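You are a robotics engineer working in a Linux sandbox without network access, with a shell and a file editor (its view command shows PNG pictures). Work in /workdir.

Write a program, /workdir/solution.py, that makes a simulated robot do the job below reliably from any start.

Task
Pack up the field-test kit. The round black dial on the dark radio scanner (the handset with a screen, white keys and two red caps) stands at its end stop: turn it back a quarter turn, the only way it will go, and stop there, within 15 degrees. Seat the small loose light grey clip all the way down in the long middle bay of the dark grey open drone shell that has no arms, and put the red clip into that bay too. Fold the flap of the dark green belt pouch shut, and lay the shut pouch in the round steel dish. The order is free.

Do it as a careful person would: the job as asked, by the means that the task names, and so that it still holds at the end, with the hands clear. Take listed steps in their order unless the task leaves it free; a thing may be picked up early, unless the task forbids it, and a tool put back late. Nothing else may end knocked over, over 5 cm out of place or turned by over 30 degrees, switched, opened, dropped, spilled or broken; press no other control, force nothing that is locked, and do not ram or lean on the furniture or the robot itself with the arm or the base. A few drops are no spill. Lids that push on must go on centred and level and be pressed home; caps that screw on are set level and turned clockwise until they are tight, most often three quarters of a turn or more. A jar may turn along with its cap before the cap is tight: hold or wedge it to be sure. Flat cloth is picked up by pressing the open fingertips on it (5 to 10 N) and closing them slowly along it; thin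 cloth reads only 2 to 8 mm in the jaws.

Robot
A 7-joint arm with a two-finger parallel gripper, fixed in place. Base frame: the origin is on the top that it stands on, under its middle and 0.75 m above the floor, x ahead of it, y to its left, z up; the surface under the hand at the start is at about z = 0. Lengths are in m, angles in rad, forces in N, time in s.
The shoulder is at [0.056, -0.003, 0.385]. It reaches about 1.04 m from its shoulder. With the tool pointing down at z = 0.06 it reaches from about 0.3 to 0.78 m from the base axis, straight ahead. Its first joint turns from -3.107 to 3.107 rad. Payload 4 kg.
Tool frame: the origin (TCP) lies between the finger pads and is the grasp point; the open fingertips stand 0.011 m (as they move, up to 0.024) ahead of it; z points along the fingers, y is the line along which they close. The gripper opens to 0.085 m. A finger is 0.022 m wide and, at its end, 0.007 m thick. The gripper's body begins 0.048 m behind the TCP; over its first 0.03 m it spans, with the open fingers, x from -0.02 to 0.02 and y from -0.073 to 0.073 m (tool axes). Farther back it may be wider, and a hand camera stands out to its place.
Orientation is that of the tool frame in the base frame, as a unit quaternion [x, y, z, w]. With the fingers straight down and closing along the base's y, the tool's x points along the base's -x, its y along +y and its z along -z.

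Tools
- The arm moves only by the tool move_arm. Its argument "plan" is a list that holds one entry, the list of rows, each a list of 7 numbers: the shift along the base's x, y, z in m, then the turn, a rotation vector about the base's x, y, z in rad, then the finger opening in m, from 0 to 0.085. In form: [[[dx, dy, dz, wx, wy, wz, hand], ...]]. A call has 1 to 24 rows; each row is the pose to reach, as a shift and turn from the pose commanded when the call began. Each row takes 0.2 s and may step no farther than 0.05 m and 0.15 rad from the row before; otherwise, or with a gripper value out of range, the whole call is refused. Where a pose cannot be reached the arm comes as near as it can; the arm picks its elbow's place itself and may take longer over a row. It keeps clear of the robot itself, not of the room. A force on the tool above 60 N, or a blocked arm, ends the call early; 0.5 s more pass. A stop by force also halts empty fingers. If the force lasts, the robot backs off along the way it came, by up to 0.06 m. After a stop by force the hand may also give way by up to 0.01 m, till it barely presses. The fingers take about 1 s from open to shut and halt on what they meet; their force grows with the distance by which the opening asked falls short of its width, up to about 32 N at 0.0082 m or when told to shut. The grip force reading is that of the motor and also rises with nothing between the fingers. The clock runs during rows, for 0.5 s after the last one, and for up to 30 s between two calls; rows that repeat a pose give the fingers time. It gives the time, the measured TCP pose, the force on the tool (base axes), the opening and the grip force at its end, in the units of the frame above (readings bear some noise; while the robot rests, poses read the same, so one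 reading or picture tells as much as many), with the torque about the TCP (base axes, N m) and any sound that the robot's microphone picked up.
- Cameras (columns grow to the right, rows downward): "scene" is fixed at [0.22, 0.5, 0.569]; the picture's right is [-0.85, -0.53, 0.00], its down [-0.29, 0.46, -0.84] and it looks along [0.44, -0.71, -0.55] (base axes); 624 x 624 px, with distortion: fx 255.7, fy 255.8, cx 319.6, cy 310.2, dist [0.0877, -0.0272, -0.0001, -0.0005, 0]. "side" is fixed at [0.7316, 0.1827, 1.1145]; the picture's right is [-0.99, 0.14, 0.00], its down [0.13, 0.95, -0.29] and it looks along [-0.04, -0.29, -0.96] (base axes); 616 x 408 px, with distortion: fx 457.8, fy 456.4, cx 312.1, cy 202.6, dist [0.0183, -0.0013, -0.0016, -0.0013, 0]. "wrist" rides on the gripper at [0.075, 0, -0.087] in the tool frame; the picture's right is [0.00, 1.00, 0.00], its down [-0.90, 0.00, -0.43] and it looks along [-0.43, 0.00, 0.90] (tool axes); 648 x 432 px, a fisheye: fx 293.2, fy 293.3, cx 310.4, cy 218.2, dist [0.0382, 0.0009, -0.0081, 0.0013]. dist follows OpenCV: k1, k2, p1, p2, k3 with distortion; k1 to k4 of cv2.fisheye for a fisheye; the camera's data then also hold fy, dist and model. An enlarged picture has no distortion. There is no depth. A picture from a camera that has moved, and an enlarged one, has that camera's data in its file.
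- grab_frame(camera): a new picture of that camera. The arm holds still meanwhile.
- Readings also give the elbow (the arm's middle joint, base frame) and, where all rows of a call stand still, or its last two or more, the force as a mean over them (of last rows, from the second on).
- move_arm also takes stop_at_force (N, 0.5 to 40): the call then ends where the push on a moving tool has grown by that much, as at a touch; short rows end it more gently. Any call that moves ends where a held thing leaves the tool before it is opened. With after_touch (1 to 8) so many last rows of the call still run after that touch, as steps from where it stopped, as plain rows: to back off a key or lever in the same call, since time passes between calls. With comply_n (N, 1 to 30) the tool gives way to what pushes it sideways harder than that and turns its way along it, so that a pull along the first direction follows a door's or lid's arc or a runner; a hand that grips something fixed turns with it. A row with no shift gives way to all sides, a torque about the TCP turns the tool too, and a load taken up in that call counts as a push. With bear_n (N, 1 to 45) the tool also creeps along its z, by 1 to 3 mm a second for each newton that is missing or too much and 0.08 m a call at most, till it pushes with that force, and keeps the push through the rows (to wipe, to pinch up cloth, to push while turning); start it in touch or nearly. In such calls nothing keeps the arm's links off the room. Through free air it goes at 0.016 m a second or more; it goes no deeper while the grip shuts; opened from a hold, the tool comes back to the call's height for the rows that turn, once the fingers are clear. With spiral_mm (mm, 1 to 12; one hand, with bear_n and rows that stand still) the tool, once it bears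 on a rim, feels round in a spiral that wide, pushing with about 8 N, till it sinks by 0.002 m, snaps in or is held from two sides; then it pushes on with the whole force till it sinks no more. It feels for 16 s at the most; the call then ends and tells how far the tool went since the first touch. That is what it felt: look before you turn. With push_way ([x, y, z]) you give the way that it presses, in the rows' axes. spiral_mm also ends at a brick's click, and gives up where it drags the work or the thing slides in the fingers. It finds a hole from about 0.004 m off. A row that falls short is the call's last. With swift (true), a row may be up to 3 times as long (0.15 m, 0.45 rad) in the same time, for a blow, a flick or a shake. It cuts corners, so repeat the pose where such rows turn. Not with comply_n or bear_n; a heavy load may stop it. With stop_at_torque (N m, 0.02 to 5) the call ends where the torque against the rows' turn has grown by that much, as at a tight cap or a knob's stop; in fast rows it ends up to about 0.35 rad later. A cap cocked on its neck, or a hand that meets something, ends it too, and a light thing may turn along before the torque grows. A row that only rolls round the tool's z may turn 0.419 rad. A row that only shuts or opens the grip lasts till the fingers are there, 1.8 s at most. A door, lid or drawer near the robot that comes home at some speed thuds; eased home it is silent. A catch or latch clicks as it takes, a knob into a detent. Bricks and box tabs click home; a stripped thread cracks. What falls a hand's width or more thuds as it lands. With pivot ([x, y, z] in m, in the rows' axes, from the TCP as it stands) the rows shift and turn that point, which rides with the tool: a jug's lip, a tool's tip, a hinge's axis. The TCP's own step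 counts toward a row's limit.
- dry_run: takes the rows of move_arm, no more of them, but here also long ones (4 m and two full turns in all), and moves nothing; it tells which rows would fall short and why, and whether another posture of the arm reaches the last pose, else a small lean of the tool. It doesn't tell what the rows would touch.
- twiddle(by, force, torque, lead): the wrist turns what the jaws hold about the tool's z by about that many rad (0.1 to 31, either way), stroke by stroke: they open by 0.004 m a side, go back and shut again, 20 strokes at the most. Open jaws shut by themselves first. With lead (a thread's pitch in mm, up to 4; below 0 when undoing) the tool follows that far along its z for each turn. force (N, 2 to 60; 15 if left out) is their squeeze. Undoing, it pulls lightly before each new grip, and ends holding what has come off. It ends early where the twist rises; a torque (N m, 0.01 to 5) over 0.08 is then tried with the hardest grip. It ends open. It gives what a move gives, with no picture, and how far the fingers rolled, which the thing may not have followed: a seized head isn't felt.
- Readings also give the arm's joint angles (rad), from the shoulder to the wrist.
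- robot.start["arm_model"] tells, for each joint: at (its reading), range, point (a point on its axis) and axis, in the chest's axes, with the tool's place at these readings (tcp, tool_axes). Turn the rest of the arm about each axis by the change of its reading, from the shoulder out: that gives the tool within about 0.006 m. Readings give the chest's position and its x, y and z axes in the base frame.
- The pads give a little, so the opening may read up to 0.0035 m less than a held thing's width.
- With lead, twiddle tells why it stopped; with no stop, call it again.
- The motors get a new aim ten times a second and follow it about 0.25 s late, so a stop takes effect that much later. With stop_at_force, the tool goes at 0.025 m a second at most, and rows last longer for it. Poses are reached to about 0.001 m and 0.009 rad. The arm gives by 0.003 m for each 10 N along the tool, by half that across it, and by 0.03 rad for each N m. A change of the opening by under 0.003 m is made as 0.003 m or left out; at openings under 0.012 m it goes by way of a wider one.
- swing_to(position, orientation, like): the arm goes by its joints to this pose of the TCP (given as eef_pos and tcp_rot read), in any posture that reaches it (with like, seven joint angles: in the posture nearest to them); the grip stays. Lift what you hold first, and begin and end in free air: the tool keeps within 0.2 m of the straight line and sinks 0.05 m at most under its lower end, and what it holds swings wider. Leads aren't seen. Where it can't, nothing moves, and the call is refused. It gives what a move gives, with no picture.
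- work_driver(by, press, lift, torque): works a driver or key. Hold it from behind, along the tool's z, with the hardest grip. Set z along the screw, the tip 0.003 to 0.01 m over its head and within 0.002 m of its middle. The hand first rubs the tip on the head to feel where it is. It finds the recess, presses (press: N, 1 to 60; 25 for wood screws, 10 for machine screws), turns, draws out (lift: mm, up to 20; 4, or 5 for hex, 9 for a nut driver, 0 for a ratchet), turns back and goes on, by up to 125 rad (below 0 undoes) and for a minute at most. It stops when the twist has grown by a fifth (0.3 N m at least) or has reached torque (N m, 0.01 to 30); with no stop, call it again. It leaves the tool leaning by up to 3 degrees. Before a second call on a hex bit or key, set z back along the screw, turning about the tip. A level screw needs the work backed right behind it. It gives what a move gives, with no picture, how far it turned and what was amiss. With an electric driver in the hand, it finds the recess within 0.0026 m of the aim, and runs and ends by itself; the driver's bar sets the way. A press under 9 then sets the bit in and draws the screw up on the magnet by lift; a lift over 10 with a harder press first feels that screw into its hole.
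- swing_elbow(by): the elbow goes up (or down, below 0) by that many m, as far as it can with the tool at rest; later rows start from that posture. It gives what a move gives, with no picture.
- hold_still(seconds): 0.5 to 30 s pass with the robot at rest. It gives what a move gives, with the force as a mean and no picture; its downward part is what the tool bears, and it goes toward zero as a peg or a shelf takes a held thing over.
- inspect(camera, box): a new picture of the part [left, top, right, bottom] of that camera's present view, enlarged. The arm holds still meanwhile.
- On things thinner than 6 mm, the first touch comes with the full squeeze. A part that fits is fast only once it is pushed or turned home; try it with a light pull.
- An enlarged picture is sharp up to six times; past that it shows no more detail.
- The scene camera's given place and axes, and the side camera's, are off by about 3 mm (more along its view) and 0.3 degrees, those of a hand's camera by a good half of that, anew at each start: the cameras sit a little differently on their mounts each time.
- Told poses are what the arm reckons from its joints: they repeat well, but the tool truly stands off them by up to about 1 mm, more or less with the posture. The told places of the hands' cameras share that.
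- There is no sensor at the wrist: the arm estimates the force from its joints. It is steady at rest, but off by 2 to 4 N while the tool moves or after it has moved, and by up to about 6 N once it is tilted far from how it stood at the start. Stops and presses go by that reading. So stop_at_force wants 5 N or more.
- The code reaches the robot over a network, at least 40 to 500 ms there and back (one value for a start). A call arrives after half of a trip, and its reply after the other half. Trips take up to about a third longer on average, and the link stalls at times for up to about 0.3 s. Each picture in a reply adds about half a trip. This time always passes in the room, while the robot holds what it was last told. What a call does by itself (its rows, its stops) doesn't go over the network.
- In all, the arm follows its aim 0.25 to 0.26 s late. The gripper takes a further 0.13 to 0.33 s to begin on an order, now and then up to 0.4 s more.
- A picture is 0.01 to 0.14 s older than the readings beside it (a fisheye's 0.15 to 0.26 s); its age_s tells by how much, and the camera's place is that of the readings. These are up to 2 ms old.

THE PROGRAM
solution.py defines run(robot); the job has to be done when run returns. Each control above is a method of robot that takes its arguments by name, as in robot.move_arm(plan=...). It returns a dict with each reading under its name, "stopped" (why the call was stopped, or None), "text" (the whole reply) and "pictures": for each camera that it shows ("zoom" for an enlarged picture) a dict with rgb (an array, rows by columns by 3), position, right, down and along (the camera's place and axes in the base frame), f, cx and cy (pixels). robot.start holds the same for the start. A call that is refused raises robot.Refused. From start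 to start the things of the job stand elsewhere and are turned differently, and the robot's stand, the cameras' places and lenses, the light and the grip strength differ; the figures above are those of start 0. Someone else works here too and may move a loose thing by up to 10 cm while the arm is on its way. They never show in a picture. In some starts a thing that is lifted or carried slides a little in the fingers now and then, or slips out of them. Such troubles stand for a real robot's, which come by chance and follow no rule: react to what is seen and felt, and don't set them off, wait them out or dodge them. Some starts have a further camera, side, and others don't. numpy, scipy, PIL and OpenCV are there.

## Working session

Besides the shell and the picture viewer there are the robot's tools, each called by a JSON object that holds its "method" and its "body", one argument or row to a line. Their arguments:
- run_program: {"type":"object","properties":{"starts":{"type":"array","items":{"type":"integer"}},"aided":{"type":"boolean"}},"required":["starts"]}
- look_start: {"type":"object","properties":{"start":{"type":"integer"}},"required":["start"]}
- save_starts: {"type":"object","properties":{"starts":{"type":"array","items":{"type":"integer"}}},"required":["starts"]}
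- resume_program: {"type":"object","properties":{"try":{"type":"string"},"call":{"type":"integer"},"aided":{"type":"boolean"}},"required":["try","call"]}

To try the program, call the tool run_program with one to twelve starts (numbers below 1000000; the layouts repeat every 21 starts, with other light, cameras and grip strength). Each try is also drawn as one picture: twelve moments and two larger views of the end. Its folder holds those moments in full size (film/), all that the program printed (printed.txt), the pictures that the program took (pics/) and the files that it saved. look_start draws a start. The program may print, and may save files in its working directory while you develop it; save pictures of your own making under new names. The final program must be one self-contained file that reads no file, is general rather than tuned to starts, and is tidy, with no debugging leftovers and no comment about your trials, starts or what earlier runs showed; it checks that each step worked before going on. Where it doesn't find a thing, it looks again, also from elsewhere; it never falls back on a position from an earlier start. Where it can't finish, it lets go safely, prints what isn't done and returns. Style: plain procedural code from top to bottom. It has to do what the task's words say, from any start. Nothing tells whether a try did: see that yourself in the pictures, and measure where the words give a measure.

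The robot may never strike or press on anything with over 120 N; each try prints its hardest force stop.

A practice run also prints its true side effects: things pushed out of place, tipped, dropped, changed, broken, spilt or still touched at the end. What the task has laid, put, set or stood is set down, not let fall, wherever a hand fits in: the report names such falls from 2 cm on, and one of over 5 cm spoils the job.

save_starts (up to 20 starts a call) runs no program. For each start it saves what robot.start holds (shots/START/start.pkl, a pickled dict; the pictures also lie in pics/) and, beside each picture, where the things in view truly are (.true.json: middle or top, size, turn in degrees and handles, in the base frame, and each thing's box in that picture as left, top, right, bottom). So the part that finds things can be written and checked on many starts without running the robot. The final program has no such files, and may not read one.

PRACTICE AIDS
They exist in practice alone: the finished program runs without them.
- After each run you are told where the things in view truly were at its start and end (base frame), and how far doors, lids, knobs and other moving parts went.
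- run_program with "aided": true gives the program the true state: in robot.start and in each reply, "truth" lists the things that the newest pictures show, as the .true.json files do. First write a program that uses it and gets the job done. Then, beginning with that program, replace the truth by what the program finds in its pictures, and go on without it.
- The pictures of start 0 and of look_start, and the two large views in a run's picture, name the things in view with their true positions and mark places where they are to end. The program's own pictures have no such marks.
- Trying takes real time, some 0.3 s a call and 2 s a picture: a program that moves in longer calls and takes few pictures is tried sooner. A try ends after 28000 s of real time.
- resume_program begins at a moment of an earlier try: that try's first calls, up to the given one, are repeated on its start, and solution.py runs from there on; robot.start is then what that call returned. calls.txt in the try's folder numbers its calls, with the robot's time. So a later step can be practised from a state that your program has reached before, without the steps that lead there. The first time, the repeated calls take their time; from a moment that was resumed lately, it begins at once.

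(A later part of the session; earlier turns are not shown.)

{"method": "run_program", "body": {
  "starts": [1,2,3,4,5,6,7,8,9,10],
  "aided": true
}}

```text
start 1: the program ran to its end; ended at 268 s after 139 calls; force stops 0; side effects: none; picture: runs/013_start1/film.png
truly, at the start (base frame, m): scanner tuning dial middle [0.797, -0.235, 0.034], turned to 180.0 degrees (shut 0.0, open 180.0); grey printed clip middle [0.478, 0.037, 0.01], turned -67.0 degrees; spare shell bay top [0.597, -0.063, 0.002], turned -131.0 degrees; red printed clip middle [0.457, 0.085, 0.011], turned -69.0 degrees; pouch flap middle [0.472, -0.218, 0.019], turned to -0.0 degrees (shut 93.0, open 0.0); nylon belt pouch middle [0.535, -0.176, 0.016], turned -146.0 degrees; steel parts dish middle [1.026, -0.084, 0.021], turned 49.0 degrees; lid middle [0.443, -0.379, 0.099], turned 155.0 degrees; pocket notebook middle [0.409, -0.399, 0.072], turned -178.0 degrees; flux bottle middle [0.443, -0.379, 0.052], turned 155.0 degrees; desktop computer middle [0.187, -0.473, 0.341], turned -178.0 degrees; escape key middle [0.395, -0.303, 0.01], slid to -0.0 (shut 0.0, open 0.001); backtick key middle [0.395, -0.282, 0.009], slid to -0.0 (shut 0.0, open 0.001); f one key middle [0.364, -0.304, 0.01], slid to -0.0 (shut 0.0, open 0.001); one key middle [0.376, -0.283, 0.009], slid to -0.0 (shut 0.0, open 0.001); tab key middle [0.389, -0.264, 0.008], slid to -0.0 (shut 0.0, open 0.001)
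truly, at the end (base frame, m): scanner tuning dial middle [0.797, -0.234, 0.034], turned to 92.4 degrees (shut 0.0, open 180.0); grey printed clip middle [0.576, -0.088, 0.012], turned 8.0 degrees; spare shell bay top [0.597, -0.063, 0.002], turned -131.0 degrees; red printed clip middle [0.596, -0.067, 0.013], turned -161.0 degrees; pouch flap middle [0.998, -0.081, 0.041], turned to 93.0 degrees (shut 93.0, open 0.0); nylon belt pouch middle [1.03, -0.084, 0.03], turned 175.0 degrees; steel parts dish middle [1.026, -0.084, 0.021], turned 49.0 degrees; scanner sweep button middle [0.774, -0.209, 0.029], slid to -0.0 (shut 0.0, open 0.001); radio scanner middle [0.758, -0.24, 0.013], turned -132.0 degrees; felt marker middle [0.713, -0.197, 0.006], turned -35.0 degrees; dust cap middle [0.791, -0.186, 0.017], turned -132.0 degrees; dust cap middle [0.804, -0.198, 0.017], turned -132.0 degrees; aerial plug middle [0.721, -0.311, 0.01], turned -132.0 degrees; washer bag middle [0.68, -0.279, 0.001], turned 180.0 degrees; handwritten note middle [0.648, -0.217, 0.001], its own corners [[0.744, -0.155, 0.001], [0.647, -0.103, 0.0], [0.553, -0.279, 0.002], [0.65, -0.331, 0.001]], 100% lying open; printer spares bag middle [0.719, -0.101, 0.012], turned -64.0 degrees
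truly, parts that move: scanner tuning dial turns from 0 (shut) to 180 (open) degrees: 180 at the start, 92.4 to 180 on the way, 92.4 at the end; pouch flap turns from 93 (shut) to 0 (open) degrees: -0 at the start, -0 to 93 on the way, 93 at the end; escape key slides from 0 (shut) to 1 (open) mm: -0 at the start, -0 to -0 on the way, -0 at the end; backtick key slides from 0 (shut) to 1 (open) mm: -0 at the start, -0 to -0 on the way, -0 at the end; f one key slides from 0 (shut) to 1 (open) mm: -0 at the start, -0 to -0 on the way, -0 at the end; one key slides from 0 (shut) to 1 (open) mm: -0 at the start, -0 to -0 on the way, -0 at the end; tab key slides from 0 (shut) to 1 (open) mm: -0 at the start, -0 to -0 on the way, -0 at the end; left control key slides from 0 (shut) to 1 (open) mm: -0 at the start, -0 to -0 on the way, -0 at the end
All done.

start 2: the program ran to its end; ended at 268 s after 145 calls; force stops 0; side effects: none; picture: runs/013_start2/film.png
truly, at the start (base frame, m): scanner tuning dial middle [0.847, -0.235, 0.034], turned to 180.0 degrees (shut 0.0, open 180.0); grey printed clip middle [0.539, -0.069, 0.01], turned 24.0 degrees; spare shell bay top [0.647, -0.063, 0.002], turned -131.0 degrees; red printed clip middle [0.524, -0.001, 0.011], turned 108.0 degrees; pouch flap middle [0.522, -0.218, 0.019], turned to -0.0 degrees (shut 93.0, open 0.0); nylon belt pouch middle [0.585, -0.176, 0.016], turned -146.0 degrees; steel parts dish middle [1.013, 0.057, 0.021], turned -53.0 degrees; lid middle [0.493, -0.379, 0.099], turned 155.0 degrees; pocket notebook middle [0.459, -0.399, 0.072], turned -178.0 degrees; desktop computer middle [0.237, -0.473, 0.341], turned -178.0 degrees; flux bottle middle [0.493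, -0.379, 0.052], turned 155.0 degrees; escape key middle [0.445, -0.303, 0.01], slid to -0.0 (shut 0.0, open 0.001); backtick key middle [0.445, -0.282, 0.009], slid to -0.0 (shut 0.0, open 0.001); f one key middle [0.414, -0.304, 0.01], slid to -0.0 (shut 0.0, open 0.001); one key middle [0.426, -0.283, 0.009], slid to -0.0 (shut 0.0, open 0.001); f two key middle [0.396, -0.305, 0.01], slid to -0.0 (shut 0.0, open 0.001)
truly, at the end (base frame, m): scanner tuning dial middle [0.847, -0.233, 0.034], turned to 91.6 degrees (shut 0.0, open 180.0); grey printed clip middle [0.634, -0.079, 0.012], turned 6.0 degrees; spare shell bay top [0.647, -0.063, 0.002], turned -131.0 degrees; red printed clip middle [0.645, -0.065, 0.014], turned 142.0 degrees; pouch flap middle [0.985, 0.056, 0.041], turned to 93.0 degrees (shut 93.0, open 0.0); nylon belt pouch middle [1.017, 0.058, 0.03], turned -176.0 degrees; steel parts dish middle [1.013, 0.057, 0.021], turned -53.0 degrees; radio scanner middle [0.807, -0.238, 0.013], turned -135.0 degrees; felt marker middle [0.763, -0.197, 0.006], turned -34.0 degrees; dust cap middle [0.842, -0.185, 0.017], turned -135.0 degrees; dust cap middle [0.855, -0.198, 0.017], turned -135.0 degrees; aerial plug middle [0.768, -0.308, 0.01], turned -135.0 degrees; washer bag middle [0.73, -0.279, 0.001], turned 180.0 degrees; handwritten note middle [0.698, -0.217, 0.001], its own corners [[0.794, -0.155, 0.001], [0.697, -0.103, 0.0], [0.603, -0.28, 0.002], [0.7, -0.331, 0.001]], 100% lying open; printer spares bag middle [0.769, -0.101, 0.012], turned -64.0 degrees; jumper wire bag middle [0.653, -0.167, 0.001], turned 180.0 degrees
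truly, parts that move: scanner tuning dial turns from 0 (shut) to 180 (open) degrees: 180 at the start, 91.6 to 180 on the way, 91.6 at the end; pouch flap turns from 93 (shut) to 0 (open) degrees: -0 at the start, -0 to 93 on the way, 93 at the end; escape key slides from 0 (shut) to 1 (open) mm: -0 at the start, -0 to -0 on the way, -0 at the end; backtick key slides from 0 (shut) to 1 (open) mm: -0 at the start, -0 to -0 on the way, -0 at the end; f one key slides from 0 (shut) to 1 (open) mm: -0 at the start, -0 to -0 on the way, -0 at the end; one key slides from 0 (shut) to 1 (open) mm: -0 at the start, -0 to -0 on the way, -0 at the end; f two key slides from 0 (shut) to 1 (open) mm: -0 at the start, -0 to -0 on the way, -0 at the end; left control key slides from 0 (shut) to 1 (open) mm: -0 at the start, -0 to -0 on the way, -0 at the end
All done.

start 3: the program ran to its end; ended at 388 s after 224 calls; force stops 0; side effects: parts dish was pushed out of place; picture: runs/013_start3/film.png
truly, at the start (base frame, m): scanner tuning dial middle [0.847, -0.235, 0.034], turned to 180.0 degrees (shut 0.0, open 180.0); grey printed clip middle [0.542, 0.114, 0.01], turned -173.0 degrees; spare shell bay top [0.647, -0.063, 0.002], turned -131.0 degrees; red printed clip middle [0.53, -0.018, 0.011], turned 62.0 degrees; pouch flap middle [0.537, -0.076, 0.019], turned to -0.0 degrees (shut 93.0, open 0.0); nylon belt pouch middle [0.529, -0.153, 0.016], turned 84.0 degrees; steel parts dish middle [1.032, -0.042, 0.021], turned 143.0 degrees; desktop computer middle [0.237, -0.473, 0.341], turned -178.0 degrees; computer power button middle [0.171, -0.435, 0.147], slid to -0.0 (shut 0.0, open 0.002); lid middle [0.493, -0.379, 0.099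], turned 155.0 degrees; pocket notebook middle [0.459, -0.399, 0.072], turned -178.0 degrees; monitor riser middle [0.237, -0.453, 0.069], turned -178.0 degrees; earbud case lid middle [0.21, -0.405, 0.066], turned to -0.0 degrees (shut 0.0, open 110.0); earbud case middle [0.188, -0.406, 0.066], turned -178.0 degrees; f five key middle [0.333, -0.307, 0.01], slid to -0.0 (shut 0.0, open 0.001); f four key middle [0.359, -0.306, 0.01], slid to -0.0 (shut 0.0, open 0.001)
truly, at the end (base frame, m): scanner tuning dial middle [0.846, -0.235, 0.034], turned to 91.8 degrees (shut 0.0, open 180.0); grey printed clip middle [0.633, -0.08, 0.012], turned 6.0 degrees; spare shell bay top [0.647, -0.063, 0.002], turned -131.0 degrees; red printed clip middle [0.649, -0.059, 0.014], turned 129.0 degrees; pouch flap middle [1.04, -0.022, 0.069], turned to 93.0 degrees (shut 93.0, open 0.0); nylon belt pouch middle [1.067, -0.022, 0.047], turned -177.0 degrees; steel parts dish middle [1.1, -0.012, 0.021], turned 141.0 degrees; scanner sweep button middle [0.824, -0.209, 0.029], slid to -0.0 (shut 0.0, open 0.001); scanner level up button middle [0.825, -0.196, 0.029], slid to -0.0 (shut 0.0, open 0.001); radio scanner middle [0.806, -0.239, 0.013], turned -134.0 degrees; felt marker middle [0.763, -0.197, 0.006], turned -35.0 degrees; dust cap middle [0.841, -0.186, 0.017], turned -134.0 degrees; dust cap middle [0.854, -0.199, 0.017], turned -134.0 degrees; aerial plug middle [0.768, -0.31, 0.01], turned -134.0 degrees; washer bag middle [0.73, -0.279, 0.001], turned 180.0 degrees; handwritten note middle [0.698, -0.217, 0.001], its own corners [[0.794, -0.155, 0.001], [0.697, -0.103, 0.0], [0.603, -0.279, 0.002], [0.7, -0.331, 0.001]], 100% lying open
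truly, parts that move: scanner tuning dial turns from 0 (shut) to 180 (open) degrees: 180 at the start, 91.8 to 180 on the way, 91.8 at the end; pouch flap turns from 93 (shut) to 0 (open) degrees: -0 at the start, -0 to 93 on the way, 93 at the end; computer power button slides from 0 (shut) to 2 (open) mm: -0 at the start, -0 to -0 on the way, -0 at the end; earbud case lid turns from 0 (shut) to 110 (open) degrees: -0 at the start, -0 to -0 on the way, -0 at the end; f five key slides from 0 (shut) to 1 (open) mm: -0 at the start, -0 to -0 on the way, -0 at the end; f four key slides from 0 (shut) to 1 (open) mm: -0 at the start, -0 to -0 on the way, -0 at the end; left control key slides from 0 (shut) to 1 (open) mm: -0 at the start, -0 to -0 on the way, -0 at the end; left shift key slides from 0 (shut) to 1 (open) mm: -0 at the start, -0 to -0 on the way, -0 at the end
Not done: the shut pouch in the dish

start 4: the program ran to its end; ended at 271 s after 138 calls; force stops 0; side effects: none; picture: runs/013_start4/film.png
truly, at the start (base frame, m): scanner tuning dial middle [0.847, -0.235, 0.034], turned to 180.0 degrees (shut 0.0, open 180.0); grey printed clip middle [0.542, 0.113, 0.01], turned -110.0 degrees; spare shell bay top [0.647, -0.063, 0.002], turned -131.0 degrees; red printed clip middle [0.53, -0.022, 0.011], turned 96.0 degrees; pouch flap middle [0.522, -0.218, 0.019], turned to -0.0 degrees (shut 93.0, open 0.0); nylon belt pouch middle [0.585, -0.176, 0.016], turned -146.0 degrees; steel parts dish middle [0.994, -0.161, 0.021], turned -129.0 degrees; vented cover middle [0.321, -0.019, 0.046], turned 180.0 degrees; drone frame middle [0.337, -0.015, 0.03], turned 180.0 degrees; plastic spatula middle [0.672, 0.072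, 0.011], turned 1.0 degrees
truly, at the end (base frame, m): scanner tuning dial middle [0.847, -0.234, 0.034], turned to 93.9 degrees (shut 0.0, open 180.0); grey printed clip middle [0.63, -0.079, 0.012], turned 0.0 degrees; spare shell bay top [0.647, -0.063, 0.002], turned -131.0 degrees; red printed clip middle [0.649, -0.063, 0.013], turned -163.0 degrees; pouch flap middle [0.966, -0.157, 0.041], turned to 93.0 degrees (shut 93.0, open 0.0); nylon belt pouch middle [0.998, -0.163, 0.03], turned 170.0 degrees; steel parts dish middle [0.994, -0.161, 0.021], turned -129.0 degrees; scanner sweep button middle [0.823, -0.21, 0.029], slid to -0.0 (shut 0.0, open 0.001); radio scanner middle [0.807, -0.241, 0.013], turned -132.0 degrees; felt marker middle [0.763, -0.197, 0.006], turned -72.0 degrees; dust cap middle [0.84, -0.187, 0.017], turned -132.0 degrees; dust cap middle [0.853, -0.199, 0.017], turned -132.0 degrees; aerial plug middle [0.771, -0.313, 0.01], turned -132.0 degrees; washer bag middle [0.73, -0.279, 0.001], turned 180.0 degrees; handwritten note middle [0.698, -0.217, 0.001], its own corners [[0.794, -0.155, 0.001], [0.697, -0.103, 0.0], [0.602, -0.278, 0.002], [0.699, -0.331, 0.002]], 100% lying open; printer spares bag middle [0.769, -0.101, 0.012], turned -64.0 degrees
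truly, parts that move: scanner tuning dial turns from 0 (shut) to 180 (open) degrees: 180 at the start, 93.9 to 180 on the way, 93.9 at the end; pouch flap turns from 93 (shut) to 0 (open) degrees: -0 at the start, -0 to 93 on the way, 93 at the end; left control key slides from 0 (shut) to 1 (open) mm: -0 at the start, -0 to -0 on the way, -0 at the end; left shift key slides from 0 (shut) to 1 (open) mm: -0 at the start, -0 to -0 on the way, -0 at the end; caps lock key slides from 0 (shut) to 1 (open) mm: -0 at the start, -0 to -0 on the way, -0 at the end; pipe key slides from 0 (shut) to 1 (open) mm: -0 at the start, -0 to -0 on the way, -0 at the end; tab key slides from 0 (shut) to 1 (open) mm: -0 at the start, -0 to -0 on the way, -0 at the end; backtick key slides from 0 (shut) to 1 (open) mm: -0 at the start, -0 to -0 on the way, -0 at the end
All done.

start 5: the program ran to its end; ended at 322 s after 195 calls; force stops 0; side effects: none; picture: runs/013_start5/film.png
truly, at the start (base frame, m): scanner tuning dial middle [0.847, -0.235, 0.034], turned to 180.0 degrees (shut 0.0, open 180.0); grey printed clip middle [0.501, 0.025, 0.01], turned 38.0 degrees; spare shell bay top [0.647, -0.063, 0.002], turned -131.0 degrees; red printed clip middle [0.525, -0.09, 0.011], turned 116.0 degrees; pouch flap middle [0.522, -0.218, 0.019], turned to -0.0 degrees (shut 93.0, open 0.0); nylon belt pouch middle [0.585, -0.176, 0.016], turned -146.0 degrees; steel parts dish middle [0.993, -0.038, 0.021], turned 21.0 degrees; vented cover middle [0.321, -0.019, 0.046], turned 180.0 degrees; drone frame middle [0.337, -0.015, 0.03], turned 180.0 degrees; plastic spatula middle [0.672, 0.072, 0.011], turned 1.0 degrees; spare drone shell middle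 [0.64, -0.072, 0.016], turned 180.0 degrees; printed socket block middle [0.665, -0.048, 0.017], turned 180.0 degrees; left control key middle [0.437, -0.21, 0.005], slid to -0.0 (shut 0.0, open 0.001); small screwdriver middle [0.676, -0.016, 0.005], turned 167.0 degrees; function key middle [0.412, -0.211, 0.005], slid to -0.0 (shut 0.0, open 0.001); left alt key middle [0.387, -0.212, 0.005], slid to -0.0 (shut 0.0, open 0.001)
truly, at the end (base frame, m): scanner tuning dial middle [0.847, -0.235, 0.034], turned to 92.8 degrees (shut 0.0, open 180.0); grey printed clip middle [0.628, -0.086, 0.012], turned 3.0 degrees; spare shell bay top [0.647, -0.063, 0.002], turned -131.0 degrees; red printed clip middle [0.648, -0.064, 0.018], turned 140.0 degrees; pouch flap middle [0.961, -0.037, 0.041], turned to 93.0 degrees (shut 93.0, open 0.0); nylon belt pouch middle [0.993, -0.038, 0.03], turned 178.0 degrees; steel parts dish middle [0.993, -0.038, 0.021], turned 21.0 degrees; scanner sweep button middle [0.825, -0.21, 0.029], slid to -0.0 (shut 0.0, open 0.001); radio scanner middle [0.807, -0.24, 0.013], turned -134.0 degrees; felt marker middle [0.763, -0.197, 0.006], turned -75.0 degrees; dust cap middle [0.842, -0.187, 0.017], turned -134.0 degrees; dust cap middle [0.855, -0.2, 0.017], turned -134.0 degrees; aerial plug middle [0.769, -0.311, 0.01], turned -134.0 degrees; washer bag middle [0.73, -0.279, 0.001], turned 180.0 degrees; handwritten note middle [0.698, -0.217, 0.001], its own corners [[0.794, -0.155, 0.001], [0.697, -0.102, 0.0], [0.602, -0.278, 0.002], [0.698, -0.331, 0.002]], 100% lying open; printer spares bag middle [0.769, -0.101, 0.012], turned -64.0 degrees
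truly, parts that move: scanner tuning dial turns from 0 (shut) to 180 (open) degrees: 180 at the start, 92.8 to 180 on the way, 92.8 at the end; pouch flap turns from 93 (shut) to 0 (open) degrees: -0 at the start, -0 to 93 on the way, 93 at the end; left control key slides from 0 (shut) to 1 (open) mm: -0 at the start, -0 to -0 on the way, -0 at the end; function key slides from 0 (shut) to 1 (open) mm: -0 at the start, -0 to -0 on the way, -0 at the end; left alt key slides from 0 (shut) to 1 (open) mm: -0 at the start, -0 to -0 on the way, -0 at the end; left shift key slides from 0 (shut) to 1 (open) mm: -0 at the start, -0 to -0 on the way, -0 at the end; caps lock key slides from 0 (shut) to 1 (open) mm: -0 at the start, -0 to -0 on the way, -0 at the end; pipe key slides from 0 (shut) to 1 (open) mm: -0 at the start, -0 to -0 on the way, -0 at the end
Not done: the red clip in the bay

start 6: the program ran to its end; ended at 259 s after 138 calls; force stops 0; side effects: none; picture: runs/013_start6/film.png
truly, at the start (base frame, m): scanner tuning dial middle [0.897, -0.234, 0.034], turned to 180.0 degrees (shut 0.0, open 180.0); grey printed clip middle [0.562, 0.104, 0.01], turned 148.0 degrees; spare shell bay top [0.697, -0.063, 0.002], turned -131.0 degrees; red printed clip middle [0.573, -0.026, 0.011], turned 78.0 degrees; pouch flap middle [0.572, -0.218, 0.019], turned to -0.0 degrees (shut 93.0, open 0.0); nylon belt pouch middle [0.636, -0.176, 0.016], turned -146.0 degrees; steel parts dish middle [1.005, -0.009, 0.021], turned 101.0 degrees; desktop computer middle [0.288, -0.473, 0.341], turned -178.0 degrees; computer power button middle [0.221, -0.435, 0.147], slid to -0.0 (shut 0.0, open 0.002); earbud case lid middle [0.26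, -0.405, 0.066], turned to -0.0 degrees (shut 0.0, open 110.0); monitor riser middle [0.287, -0.453, 0.069], turned -178.0 degrees; earbud case middle [0.238, -0.405, 0.066], turned -178.0 degrees; gift card middle [0.148, -0.419, 0.072], turned -85.0 degrees; flight controller box middle [0.159, -0.438, 0.064], turned -178.0 degrees; rainbow paint tube middle [0.133, -0.379, 0.063], turned 170.0 degrees; f eleven key middle [0.265, -0.312, 0.01], slid to -0.0 (shut 0.0, open 0.001)
truly, at the end (base frame, m): scanner tuning dial middle [0.897, -0.233, 0.034], turned to 91.6 degrees (shut 0.0, open 180.0); grey printed clip middle [0.679, -0.083, 0.012], turned 7.0 degrees; spare shell bay top [0.697, -0.063, 0.002], turned -131.0 degrees; red printed clip middle [0.695, -0.064, 0.013], turned -163.0 degrees; pouch flap middle [0.976, -0.01, 0.041], turned to 93.0 degrees (shut 93.0, open 0.0); nylon belt pouch middle [1.008, -0.01, 0.03], turned 180.0 degrees; steel parts dish middle [1.005, -0.009, 0.021], turned 101.0 degrees; scanner sweep button middle [0.875, -0.208, 0.029], slid to -0.0 (shut 0.0, open 0.001); scanner level up button middle [0.876, -0.195, 0.029], slid to -0.0 (shut 0.0, open 0.001); radio scanner middle [0.858, -0.238, 0.013], turned -134.0 degrees; felt marker middle [0.813, -0.197, 0.006], turned -34.0 degrees; dust cap middle [0.892, -0.185, 0.017], turned -134.0 degrees; dust cap middle [0.905, -0.197, 0.017], turned -134.0 degrees; aerial plug middle [0.819, -0.308, 0.01], turned -134.0 degrees; washer bag middle [0.78, -0.278, 0.001], turned 180.0 degrees; handwritten note middle [0.748, -0.217, 0.001], its own corners [[0.844, -0.155, 0.001], [0.747, -0.103, 0.0], [0.653, -0.279, 0.002], [0.75, -0.331, 0.001]], 100% lying open
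truly, parts that move: scanner tuning dial turns from 0 (shut) to 180 (open) degrees: 180 at the start, 91.6 to 180 on the way, 91.6 at the end; pouch flap turns from 93 (shut) to 0 (open) degrees: -0 at the start, -0 to 93 on the way, 93 at the end; computer power button slides from 0 (shut) to 2 (open) mm: -0 at the start, -0 to -0 on the way, -0 at the end; earbud case lid turns from 0 (shut) to 110 (open) degrees: -0 at the start, -0 to -0 on the way, -0 at the end; f eleven key slides from 0 (shut) to 1 (open) mm: -0 at the start, -0 to -0 on the way, -0 at the end; left control key slides from 0 (shut) to 1 (open) mm: -0 at the start, -0 to -0 on the way, -0 at the end; left shift key slides from 0 (shut) to 1 (open) mm: -0 at the start, -0 to -0 on the way, -0 at the end; caps lock key slides from 0 (shut) to 1 (open) mm: -0 at the start, -0 to -0 on the way, -0 at the end
All done.

start 7: the program ran to its end; ended at 395 s after 184 calls; force stops 0; side effects: parts dish was pushed out of place; picture: runs/013_start7/film.png
truly, at the start (base frame, m): scanner tuning dial middle [0.797, -0.235, 0.034], turned to 180.0 degrees (shut 0.0, open 180.0); grey printed clip middle [0.504, -0.056, 0.01], turned -101.0 degrees; spare shell bay top [0.597, -0.063, 0.002], turned -131.0 degrees; red printed clip middle [0.46, 0.118, 0.011], turned 29.0 degrees; pouch flap middle [0.482, -0.087, 0.019], turned to -0.0 degrees (shut 93.0, open 0.0); nylon belt pouch middle [0.474, -0.163, 0.016], turned 84.0 degrees; steel parts dish middle [0.96, -0.099, 0.021], turned -142.0 degrees; plastic spatula middle [0.622, 0.072, 0.011], turned 1.0 degrees
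truly, at the end (base frame, m): scanner tuning dial middle [0.798, -0.233, 0.034], turned to 92.2 degrees (shut 0.0, open 180.0); grey printed clip middle [0.583, -0.079, 0.012], turned 5.0 degrees; spare shell bay top [0.597, -0.063, 0.002], turned -131.0 degrees; red printed clip middle [0.601, -0.061, 0.014], turned 137.0 degrees; pouch flap middle [1.001, -0.075, 0.064], turned to 93.0 degrees (shut 93.0, open 0.0); nylon belt pouch middle [1.028, -0.079, 0.044], turned 172.0 degrees; steel parts dish middle [1.042, -0.071, 0.021], turned -145.0 degrees; scanner sweep button middle [0.775, -0.208, 0.029], slid to -0.0 (shut 0.0, open 0.001); radio scanner middle [0.758, -0.239, 0.013], turned -133.0 degrees; felt marker middle [0.713, -0.197, 0.006], turned -29.0 degrees; dust cap middle [0.792, -0.185, 0.017], turned -133.0 degrees; dust cap middle [0.805, -0.197, 0.017], turned -133.0 degrees; aerial plug middle [0.722, -0.31, 0.01], turned -133.0 degrees; washer bag middle [0.68, -0.279, 0.001], turned 180.0 degrees; handwritten note middle [0.648, -0.217, 0.001], its own corners [[0.744, -0.155, 0.001], [0.647, -0.103, 0.0], [0.553, -0.28, 0.002], [0.65, -0.331, 0.001]], 100% lying open; printer spares bag middle [0.719, -0.101, 0.012], turned -64.0 degrees
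truly, parts that move: scanner tuning dial turns from 0 (shut) to 180 (open) degrees: 180 at the start, 92.1 to 180 on the way, 92.2 at the end; pouch flap turns from 93 (shut) to 0 (open) degrees: -0 at the start, -0 to 93 on the way, 93 at the end; left control key slides from 0 (shut) to 1 (open) mm: -0 at the start, -0 to -0 on the way, -0 at the end; left shift key slides from 0 (shut) to 1 (open) mm: -0 at the start, -0 to -0 on the way, -0 at the end; function key slides from 0 (shut) to 1 (open) mm: -0 at the start, -0 to -0 on the way, -0 at the end; pipe key slides from 0 (shut) to 1 (open) mm: -0 at the start, -0 to -0 on the way, -0 at the end; caps lock key slides from 0 (shut) to 1 (open) mm: -0 at the start, -0 to -0 on the way, -0 at the end; letter z key slides from 0 (shut) to 1 (open) mm: -0 at the start, -0 to -0 on the way, -0 at the end
All done.

start 8: the program ran to its end; ended at 601 s after 255 calls; force stops 0; side effects: none; picture: runs/013_start8/film.png
truly, at the start (base frame, m): scanner tuning dial middle [0.847, -0.234, 0.034], turned to 180.0 degrees (shut 0.0, open 180.0); grey printed clip middle [0.51, 0.039, 0.01], turned -125.0 degrees; spare shell bay top [0.647, -0.063, 0.002], turned -131.0 degrees; red printed clip middle [0.5, -0.012, 0.011], turned -18.0 degrees; pouch flap middle [0.504, -0.278, 0.019], turned to -0.0 degrees (shut 93.0, open 0.0); nylon belt pouch middle [0.52, -0.203, 0.016], turned -102.0 degrees; steel parts dish middle [1.03, 0.083, 0.021], turned -4.0 degrees; vented cover middle [0.321, -0.019, 0.046], turned 180.0 degrees; drone frame middle [0.337, -0.015, 0.03], turned 180.0 degrees; plastic spatula middle [0.672, 0.072, 0.011], turned 1.0 degrees; spare drone shell middle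 [0.64, -0.071, 0.016], turned 180.0 degrees; printed socket block middle [0.665, -0.048, 0.017], turned 180.0 degrees; small screwdriver middle [0.676, -0.015, 0.005], turned 167.0 degrees; left control key middle [0.437, -0.21, 0.005], slid to -0.0 (shut 0.0, open 0.001); function key middle [0.412, -0.211, 0.005], slid to -0.0 (shut 0.0, open 0.001); left alt key middle [0.387, -0.212, 0.005], slid to -0.0 (shut 0.0, open 0.001)
truly, at the end (base frame, m): scanner tuning dial middle [0.847, -0.234, 0.034], turned to 92.2 degrees (shut 0.0, open 180.0); grey printed clip middle [0.627, -0.08, 0.012], turned 7.0 degrees; spare shell bay top [0.647, -0.063, 0.002], turned -131.0 degrees; red printed clip middle [0.479, -0.016, 0.011], turned -83.0 degrees; pouch flap middle [0.507, -0.247, 0.027], turned to 93.0 degrees (shut 93.0, open 0.0); nylon belt pouch middle [0.513, -0.215, 0.016], turned -101.0 degrees; steel parts dish middle [1.03, 0.083, 0.021], turned -4.0 degrees; scanner sweep button middle [0.825, -0.208, 0.029], slid to -0.0 (shut 0.0, open 0.001); scanner level up button middle [0.826, -0.196, 0.029], slid to -0.0 (shut 0.0, open 0.001); radio scanner middle [0.807, -0.239, 0.013], turned -134.0 degrees; felt marker middle [0.763, -0.197, 0.006], turned -59.0 degrees; dust cap middle [0.842, -0.186, 0.017], turned -134.0 degrees; dust cap middle [0.855, -0.198, 0.017], turned -134.0 degrees; aerial plug middle [0.769, -0.309, 0.01], turned -134.0 degrees; washer bag middle [0.73, -0.278, 0.001], turned 180.0 degrees; handwritten note middle [0.698, -0.217, 0.001], its own corners [[0.794, -0.155, 0.001], [0.697, -0.103, 0.0], [0.603, -0.279, 0.002], [0.7, -0.331, 0.002]], 100% lying open
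truly, parts that move: scanner tuning dial turns from 0 (shut) to 180 (open) degrees: 180 at the start, 92 to 180 on the way, 92.2 at the end; pouch flap turns from 93 (shut) to 0 (open) degrees: -0 at the start, -0 to 93 on the way, 93 at the end; left control key slides from 0 (shut) to 1 (open) mm: -0 at the start, -0 to -0 on the way, -0 at the end; function key slides from 0 (shut) to 1 (open) mm: -0 at the start, -0 to -0 on the way, -0 at the end; left alt key slides from 0 (shut) to 1 (open) mm: -0 at the start, -0 to -0 on the way, -0 at the end; left shift key slides from 0 (shut) to 1 (open) mm: -0 at the start, -0 to -0 on the way, -0 at the end; caps lock key slides from 0 (shut) to 1 (open) mm: -0 at the start, -0 to -0 on the way, -0 at the end; pipe key slides from 0 (shut) to 1 (open) mm: -0 at the start, -0 to -0 on the way, -0 at the end
Not done: the shut pouch in the dish

start 9: the program ran to its end; ended at 534 s after 246 calls; force stops 0; side effects: none; picture: runs/013_start9/film.png
truly, at the start (base frame, m): scanner tuning dial middle [0.847, -0.235, 0.034], turned to 180.0 degrees (shut 0.0, open 180.0); grey printed clip middle [0.542, -0.111, 0.01], turned 135.0 degrees; spare shell bay top [0.647, -0.063, 0.002], turned -131.0 degrees; red printed clip middle [0.497, 0.007, 0.011], turned 22.0 degrees; pouch flap middle [0.527, -0.282, 0.019], turned to -0.0 degrees (shut 93.0, open 0.0); nylon belt pouch middle [0.529, -0.205, 0.016], turned -91.0 degrees; steel parts dish middle [0.974, 0.039, 0.021], turned -154.0 degrees; lid middle [0.493, -0.379, 0.099], turned 155.0 degrees; pocket notebook middle [0.459, -0.399, 0.072], turned -178.0 degrees; flux bottle middle [0.493, -0.379, 0.052], turned 155.0 degrees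; tab key middle [0.439, -0.264, 0.008], slid to -0.0 (shut 0.0, open 0.001); backtick key middle [0.445, -0.282, 0.009], slid to -0.0 (shut 0.0, open 0.001); caps lock key middle [0.436, -0.246, 0.007], slid to -0.0 (shut 0.0, open 0.001); left shift key middle [0.44, -0.228, 0.006], slid to -0.0 (shut 0.0, open 0.001); escape key middle [0.445, -0.303, 0.01], slid to -0.0 (shut 0.0, open 0.001); one key middle [0.426, -0.283, 0.009], slid to -0.0 (shut 0.0, open 0.001)
truly, at the end (base frame, m): scanner tuning dial middle [0.845, -0.237, 0.034], turned to 91.3 degrees (shut 0.0, open 180.0); grey printed clip middle [0.631, -0.083, 0.012], turned 6.0 degrees; spare shell bay top [0.647, -0.063, 0.002], turned -131.0 degrees; red printed clip middle [0.486, -0.007, 0.011], turned -38.0 degrees; pouch flap middle [0.523, -0.253, 0.027], turned to 93.0 degrees (shut 93.0, open 0.0); nylon belt pouch middle [0.524, -0.221, 0.016], turned -91.0 degrees; steel parts dish middle [0.974, 0.039, 0.021], turned -154.0 degrees; scanner sweep button middle [0.824, -0.211, 0.029], slid to -0.0 (shut 0.0, open 0.001); scanner level up button middle [0.825, -0.198, 0.029], slid to -0.0 (shut 0.0, open 0.001); radio scanner middle [0.806, -0.241, 0.013], turned -135.0 degrees; felt marker middle [0.763, -0.197, 0.006], turned -52.0 degrees; dust cap middle [0.841, -0.188, 0.017], turned -135.0 degrees; dust cap middle [0.854, -0.201, 0.017], turned -135.0 degrees; aerial plug middle [0.766, -0.31, 0.01], turned -135.0 degrees; washer bag middle [0.73, -0.279, 0.001], turned -180.0 degrees; handwritten note middle [0.697, -0.216, 0.001], its own corners [[0.794, -0.155, 0.001], [0.698, -0.102, 0.0], [0.601, -0.277, 0.002], [0.697, -0.33, 0.002]], 100% lying open
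truly, parts that move: scanner tuning dial turns from 0 (shut) to 180 (open) degrees: 180 at the start, 91.3 to 180 on the way, 91.3 at the end; pouch flap turns from 93 (shut) to 0 (open) degrees: -0 at the start, -0 to 93 on the way, 93 at the end; tab key slides from 0 (shut) to 1 (open) mm: -0 at the start, -0 to -0 on the way, -0 at the end; backtick key slides from 0 (shut) to 1 (open) mm: -0 at the start, -0 to -0 on the way, -0 at the end; caps lock key slides from 0 (shut) to 1 (open) mm: -0 at the start, -0 to -0 on the way, -0 at the end; left shift key slides from 0 (shut) to 1 (open) mm: -0 at the start, -0 to -0 on the way, -0 at the end; escape key slides from 0 (shut) to 1 (open) mm: -0 at the start, -0 to -0 on the way, -0 at the end; one key slides from 0 (shut) to 1 (open) mm: -0 at the start, -0 to -0 on the way, -0 at the end
Not done: the shut pouch in the dish

start 10: the program ran to its end; ended at 297 s after 166 calls; force stops 0; side effects: none; picture: runs/013_start10/film.png
truly, at the start (base frame, m): scanner tuning dial middle [0.847, -0.235, 0.034], turned to 180.0 degrees (shut 0.0, open 180.0); grey printed clip middle [0.505, -0.118, 0.01], turned 103.0 degrees; spare shell bay top [0.647, -0.063, 0.002], turned -131.0 degrees; red printed clip middle [0.521, -0.023, 0.011], turned -40.0 degrees; pouch flap middle [0.625, -0.191, 0.019], turned to -0.0 degrees (shut 93.0, open 0.0); nylon belt pouch middle [0.548, -0.192, 0.016], turned 1.0 degrees; steel parts dish middle [0.973, -0.028, 0.021], turned -91.0 degrees; plastic spatula middle [0.672, 0.072, 0.011], turned 1.0 degrees; printed socket block middle [0.665, -0.048, 0.017], turned 180.0 degrees; spare drone shell middle [0.64, -0.072, 0.016], turned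 180.0 degrees; small screwdriver middle [0.676, -0.016, 0.005], turned 167.0 degrees; vented cover middle [0.321, -0.019, 0.046], turned 180.0 degrees; drone frame middle [0.337, -0.015, 0.03], turned 180.0 degrees; jumper wire bag middle [0.653, -0.167, 0.001], turned 180.0 degrees; printer spares bag middle [0.769, -0.101, 0.012], turned -64.0 degrees; left control key middle [0.437, -0.21, 0.005], slid to -0.0 (shut 0.0, open 0.001)
truly, at the end (base frame, m): scanner tuning dial middle [0.845, -0.237, 0.034], turned to 91.7 degrees (shut 0.0, open 180.0); grey printed clip middle [0.629, -0.088, 0.012], turned 10.0 degrees; spare shell bay top [0.647, -0.063, 0.002], turned -131.0 degrees; red printed clip middle [0.644, -0.065, 0.013], turned -162.0 degrees; pouch flap middle [0.625, -0.191, 0.019], turned to -0.0 degrees (shut 93.0, open 0.0); nylon belt pouch middle [0.548, -0.192, 0.016], turned 1.0 degrees; steel parts dish middle [0.973, -0.028, 0.021], turned -91.0 degrees; radio scanner middle [0.805, -0.241, 0.013], turned -135.0 degrees; felt marker middle [0.763, -0.197, 0.006], turned -55.0 degrees; dust cap middle [0.841, -0.189, 0.017], turned -135.0 degrees; dust cap middle [0.853, -0.201, 0.017], turned -135.0 degrees; aerial plug middle [0.766, -0.311, 0.01], turned -135.0 degrees; washer bag middle [0.729, -0.279, 0.001], turned -180.0 degrees; handwritten note middle [0.697, -0.216, 0.001], its own corners [[0.794, -0.155, 0.001], [0.698, -0.102, 0.0], [0.601, -0.277, 0.002], [0.697, -0.33, 0.002]], 100% lying open; printer spares bag middle [0.769, -0.101, 0.012], turned -64.0 degrees; green mounting plate middle [0.654, -0.292, 0.001], turned 180.0 degrees
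truly, parts that move: scanner tuning dial turns from 0 (shut) to 180 (open) degrees: 180 at the start, 91.6 to 180 on the way, 91.7 at the end; pouch flap turns from 93 (shut) to 0 (open) degrees: -0 at the start, -0 to -0 on the way, -0 at the end; left control key slides from 0 (shut) to 1 (open) mm: -0 at the start, -0 to -0 on the way, -0 at the end; left shift key slides from 0 (shut) to 1 (open) mm: -0 at the start, -0 to -0 on the way, -0 at the end; caps lock key slides from 0 (shut) to 1 (open) mm: -0 at the start, -0 to -0 on the way, -0 at the end; pipe key slides from 0 (shut) to 1 (open) mm: -0 at the start, -0 to -0 on the way, -0 at the end; tab key slides from 0 (shut) to 1 (open) mm: -0 at the start, -0 to -0 on the way, -0 at the end; function key slides from 0 (shut) to 1 (open) mm: -0 at the start, -0 to -0 on the way, -0 at the end
Not done: the shut pouch in the dish
```

```bash
cd /workdir && cat > dev/lg.sh <<'E'
#!/bin/sh
# usage: lg.sh run from to
awk -v a=$2 -v b=$3 '{n=substr($1,2)+0; if(n>=a&&n<=b) print}' /workdir/runs/$1/log.txt | sed 's/ elb\[[^]]*\]//; s/stopped in row \([0-9]*\): the force on the tool changed by as much.*/TOUCH r\1/; s/, /,/g' | cut -c1-${4:-170}
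E
chmod +x dev/lg.sh; dev/lg.sh 013_start3 22 75; echo; dev/lg.sh 013_start10 22 52
```

```text
[22 67]  swing [499.2,-144.7,150.3] [-0.3,0.7,0.0,1.8,-0.0,0.7,0.0] 
[23 73] spot pouch 0.015 [0.84,0.98,0.42,0.33] ([528.5,-152.8,0.0],84.6) truth [529.0,-153.0,16.0] y84.0 t0 
[23 73] flap shut False -0.0
[24 76]  fingers 0 0.0 17.7 [0.3,-0.3,0.1]
[25 76]  swing [538.7,-46.0,149.9] [-0.1,0.7,0.0,1.7,-0.0,0.7,-1.5] 
[26 82]  follow True p[538.2,-45.7,108.6] J[-0.1,0.8,0.0,1.7,-0.0,0.6,-1.5] w0.0 err [-0.5,0.1,-0.1] F [-0.2,-2.5,0.3]  
[27 82] spot pouch 0.015 [0.98,0.31,0.43] ([529.9,-152.9,0.0],84.4) truth [529.0,-153.0,16.0] y84.0 t0 
[28 83]  follow True p[540.2,-45.9,98.8] J[-0.1,0.8,0.0,1.7,-0.0,0.6,-1.5] w0.0 err [-0.1,0.1,0.1] F [0.3,-0.7,0.3]  
[29 85]  follow True p[540.6,-46.4,68.9] J[-0.1,0.9,0.0,1.7,-0.0,0.5,-1.5] w0.0 err [0.3,-0.4,0.2] F [-0.7,-0.9,0.1]  
[30 89]  follow True p[532.5,-132.9,62.9] J[-0.3,0.9,0.0,1.7,-0.0,0.5,-1.4] w0.0 err [0.7,0.1,0.7] F [0.7,-0.6,3.1]  
[31 89] TEXT ['heard: click']
[31 91]  follow False p[530.6,-133.7,59.0] J[-0.3,0.9,0.0,1.7,-0.0,0.5,-1.4] w0.0 err [-1.2,-0.7,4.8] F [-1.1,-2.3,2.6] TOUCH r4
[32 92]  follow True p[531.5,-132.7,150.6] J[-0.3,0.7,0.0,1.7,-0.0,0.7,-1.4] w0.0 err [0.9,1.0,0.6] F [-0.4,-0.2,0.0]  
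[33 94]  fingers 0.085 85.1 0.0 [-0.4,-0.3,0.0]
[34 94]  swing [501.9,-143.6,149.6] [-0.3,0.7,-0.0,1.8,0.0,0.7,-0.0] 
[35 99] spot pouch 0.015 [0.83,0.38,0.35] ([528.3,-152.5,0.0],85.3) truth [530.0,-153.0,16.0] y84.0 t0 
[35 99] flap shut True 93.0
[36 99]  swing [900.0,-35.0,149.9] [-0.1,1.2,-0.0,0.9,0.0,0.5,-0.0] 
[37 102] spot dish 0.015 [0.84,0.21,0.21] ([1031.0,-40.4,0.0],0.0) truth [1032.0,-42.0,21.0] y143.0 t0 
[38 104]  fingers 0.058 57.9 0.1 [-1.3,-0.2,3.5]
[39 104]  swing [531.3,-117.7,149.9] [0.2,1.0,-0.0,1.6,-2.2,-1.2,0.5] 
[40 112]  follow True p[531.0,-117.5,101.4] J[0.2,1.1,-0.0,1.6,-2.1,-1.1,0.5] w57.9 err [-0.2,0.3,-0.2] F [1.6,0.4,-1.2]  
[41 112] spot pouch 0.015 [0.81,0.29,0.31] ([530.0,-152.7,0.0],84.2) truth [530.0,-153.0,16.0] y84.0 t0 
[42 113]  follow True p[534.0,-118.3,67.2] J[0.2,1.2,-0.0,1.6,-2.1,-1.1,0.4] w57.9 err [0.5,-0.4,0.6] F [1.2,0.6,-0.6]  
[43 115]  follow True p[533.6,-118.0,36.7] J[0.2,1.2,-0.0,1.5,-2.1,-1.1,0.4] w57.9 err [0.1,-0.1,0.1] F [1.3,-0.2,-0.2]  
[44 117]  fingers 0 43.5 23.7 [0.8,0.3,2.4]
[45 119]  follow True p[533.0,-117.8,91.5] J[0.2,1.1,-0.0,1.6,-2.2,-1.1,0.5] w43.5 err [-0.5,0.1,-0.1] F [1.1,1.1,-1.1]  
[46 124]  follow True p[998.7,-39.7,92.1] J[-0.2,1.5,-0.6,0.6,-1.8,-0.3,2.4] w43.5 err [0.1,-0.6,0.5] F [-0.1,-0.3,2.1]  
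[47 124] spot dish 0.12 [0.7,0.34,0.37] ([1098.3,-11.6,0.0],0.0) truth [1100.0,-12.0,21.0] y141.0 t0 
[48 127]  follow False p[1031.6,-25.1,91.4] J[-0.0,1.7,-1.4,0.1,-1.6,-0.5,3.0] w43.5 err [-34.3,-13.8,-0.2] F [0.1,-0.3,1.8]  
[49 128]  fingers 0.056 56.0 0.1 [-1.0,-0.9,2.2]
[50 130]  follow True p[1011.4,-24.5,151.4] J[-0.2,1.6,-1.2,0.5,-1.4,-0.5,2.6] w56.0 err [-0.2,0.1,0.0] F [-2.7,-0.8,0.7]  
[51 131]  fingers 0.085 84.8 0.0 [-2.7,-1.2,0.4]
[52 131]  swing [900.2,-22.2,150.4] [-0.0,1.2,0.0,0.9,-0.0,0.5,0.0] 
[53 139] spot pouch 0.015 [0.23,0.22,0.26] None truth [1067.0,-22.0,47.0] y-177.0 t21 
[54 139] spot pouch 0.12 [0.44,0.44,0.51] ([1085.8,-14.9,0.0],177.3) truth [1067.0,-22.0,47.0] y-177.0 t21 
[55 139]  swing [900.2,-12.1,149.9] [-0.0,1.2,0.0,0.9,-0.0,0.5,0.0] 
[56 141] spot pouch 0.015 [0.28,0.32,0.27] None truth [1067.0,-22.0,47.0] y-177.0 t21 
[56 141] flap shut True 93.0
[57 141]  swing [510.9,107.5,149.6] [0.2,0.7,0.0,1.8,0.0,0.7,-0.0] 
[58 144] spot grey clip 0.015 [0.94,0.62,0.37] ([540.3,115.6,0.0],140.3) truth [542.0,114.0,10.0] y-173.0 t0 
[59 144]  swing [540.3,115.6,149.7] [0.2,0.7,-0.0,1.7,0.0,0.7,2.2] 
[60 152]  follow True p[540.6,116.1,84.5] J[0.2,0.9,-0.0,1.7,0.1,0.6,2.2] w84.8 err [0.3,0.5,0.1] F [0.0,-1.5,2.2]  
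[61 152] spot grey clip 0.015 [0.85,0.58,0.56] ([542.6,114.1,0.0],140.4) truth [542.0,114.0,10.0] y-173.0 t0 
[62 154]  fingers 0.026 25.9 0.2 [-0.1,-1.0,1.7]
[63 155]  follow True p[543.0,114.0,62.1] J[0.2,0.9,-0.0,1.7,0.1,0.5,2.2] w25.9 err [0.4,-0.1,-0.3] F [-0.5,-2.1,1.3]  
[64 157]  follow True p[542.6,114.1,34.4] J[0.2,1.0,-0.0,1.7,0.0,0.5,2.2] w25.9 err [0.0,-0.0,-0.0] F [-0.8,0.1,1.0]  
[65 158]  fingers 0 17.3 23.5 [-0.5,-0.5,1.1]
[66 160]  follow True p[542.2,113.9,79.7] J[0.2,0.9,-0.0,1.7,0.1,0.6,2.2] w17.3 err [-0.4,-0.2,0.3] F [0.5,-0.7,-1.2]  
[67 165]  follow True p[636.2,-72.1,79.8] J[0.3,1.3,0.9,1.0,-0.6,1.3,-0.4] w17.3 err [-0.6,-0.8,-0.3] F [2.5,1.7,-1.4]  
[68 165] spot drone shell 0.015 [0.55,0.17,0.17] ([648.2,-60.8,0.0],-131.0) truth [647.0,-63.0,2.0] y-131.0 t 
[69 166]  follow True p[637.7,-72.2,75.0] J[0.3,1.3,0.9,1.0,-0.6,1.3,-0.4] w17.3 err [-0.3,-0.4,-0.1] F [1.5,0.1,0.0]  
[70 170]  follow False p[637.9,-71.8,37.1] J[0.3,1.4,0.9,1.0,-0.6,1.3,-0.4] w17.3 err [-0.1,0.0,2.3] F [1.3,0.3,1.1] TOUCH r14
[71 171]  fingers 0.0205 20.3 0.0 [1.4,0.3,0.6]
[72 174]  follow True p[647.7,-60.9,74.4] J[0.3,1.3,0.9,0.9,-0.6,1.4,-0.4] w20.3 err [-0.1,-0.3,0.2] F [0.8,-1.1,-1.6]  
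[73 175]  follow True p[647.9,-60.8,150.2] J[0.3,1.2,0.9,0.9,-0.5,1.5,-0.4] w20.3 err [0.1,-0.2,0.2] F [1.8,-0.4,-1.9]  
[74 177]  fingers 0.085 85.1 0.1 [1.9,0.3,-1.2]
[75 177]  swing [599.5,-78.6,150.2] [-0.1,0.8,0.0,1.5,0.0,0.8,-0.0] 

[22 70]  swing [520.3,-184.1,149.9] [-0.4,0.7,0.0,1.7,-0.0,0.7,0.0] 
[23 76] spot pouch 0.015 [0.96,0.78,0.33,0.25] ([547.3,-192.6,0.0],0.8) truth [548.0,-192.0,16.0] y1.0 t0 
[23 76] flap shut False -0.0
[24 79]  fingers 0 0.0 32.1 [1.6,2.0,-1.8]
[25 79]  swing [654.6,-191.0,149.4] [-0.3,1.0,0.0,1.1,-0.0,1.1,0.3] 
[26 82]  follow True p[655.0,-191.3,108.3] J[-0.3,1.0,0.0,1.1,-0.0,1.0,0.3] w0.0 err [0.2,-0.2,-0.4] F [-0.4,2.0,-0.5]  
[27 82] spot pouch 0.015 [0.25,0.28,0.17] None truth [548.0,-192.0,16.0] y1.0 t0 
[28 84]  follow True p[654.8,-191.1,150.0] J[-0.3,1.0,0.0,1.1,-0.0,1.1,0.3] w0.0 err [-0.0,-0.0,0.0] F [0.8,1.2,-0.9]  
[29 86]  fingers 0.085 85.1 0.1 [0.5,1.4,-0.5]
[30 86]  swing [519.4,-181.7,150.2] [-0.4,0.7,0.0,1.7,-0.0,0.7,0.0] 
[31 88] spot pouch 0.015 [0.78,0.29,0.24] ([547.2,-192.8,0.0],0.8) truth [548.0,-192.0,16.0] y1.0 t0 
[31 88] flap shut False -0.0
[32 91]  fingers 0 0.0 29.3 [-0.2,0.5,-1.6]
[33 91]  swing [654.8,-190.8,150.3] [-0.3,1.0,0.0,1.1,-0.0,1.1,0.3] 
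[34 94]  follow True p[654.7,-191.8,108.7] J[-0.3,1.1,0.0,1.1,-0.0,1.0,0.3] w0.0 err [0.1,-0.5,-0.0] F [0.1,0.1,-0.8]  
[35 94] spot pouch 0.015 [0.21,0.18,0.25] None truth [548.0,-192.0,16.0] y1.0 t0 
[36 96]  follow True p[654.5,-191.5,150.6] J[-0.3,1.0,0.0,1.1,-0.0,1.1,0.3] w0.0 err [-0.1,-0.2,0.6] F [-0.5,0.3,-2.3]  
[37 98]  fingers 0.085 84.7 0.0 [-0.5,0.3,-2.2]
[38 98]  swing [518.7,-181.7,150.0] [-0.4,0.7,0.0,1.7,-0.0,0.7,0.0] 
[39 100] spot pouch 0.015 [0.77,0.26,0.34] ([547.3,-192.5,0.0],0.8) truth [548.0,-192.0,16.0] y1.0 t0 
[39 100] flap shut False -0.0
[40 103]  fingers 0 0.0 29.6 [0.7,0.2,-0.3]
[41 103]  swing [654.6,-190.9,149.3] [-0.3,1.0,-0.0,1.1,0.0,1.1,0.3] 
[42 106]  follow True p[654.5,-190.8,108.2] J[-0.3,1.0,-0.0,1.1,0.0,1.0,0.3] w0.0 err [-0.3,0.1,-0.5] F [0.1,-0.2,0.3]  
[43 106] spot pouch 0.015 [0.26,0.28,0.19] None truth [548.0,-192.0,16.0] y1.0 t0 
[44 108]  follow True p[654.9,-190.8,150.3] J[-0.3,1.0,-0.0,1.1,0.0,1.1,0.3] w0.0 err [0.1,0.1,0.3] F [0.0,1.5,-1.9]  
[45 110]  fingers 0.085 85.1 0.0 [0.5,0.6,-1.2]
[46 110]  swing [519.3,-181.5,150.1] [-0.4,0.7,-0.0,1.7,0.0,0.7,-0.0] 
[47 112] spot pouch 0.015 [0.77,0.29,0.24] ([547.4,-193.0,0.0],0.9) truth [548.0,-192.0,16.0] y1.0 t0 
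[47 112] flap shut False -0.0
[48 115]  fingers 0 0.0 32.3 [1.0,0.5,-1.2]
[49 115]  swing [654.9,-190.7,149.4] [-0.3,1.0,-0.0,1.1,0.0,1.1,0.3] 
[50 118]  follow True p[655.3,-191.2,109.5] J[-0.3,1.1,-0.0,1.1,0.0,1.0,0.3] w0.0 err [0.4,0.1,0.8] F [0.5,0.5,-0.6]  
[51 118] spot pouch 0.015 [0.24,0.28,0.21] None truth [548.0,-192.0,16.0] y1.0 t0 
[52 120]  follow True p[654.7,-191.5,150.0] J[-0.3,1.0,-0.0,1.1,0.0,1.1,0.3] w0.0 err [-0.2,-0.2,0.0] F [-0.5,1.6,-1.0]  
```

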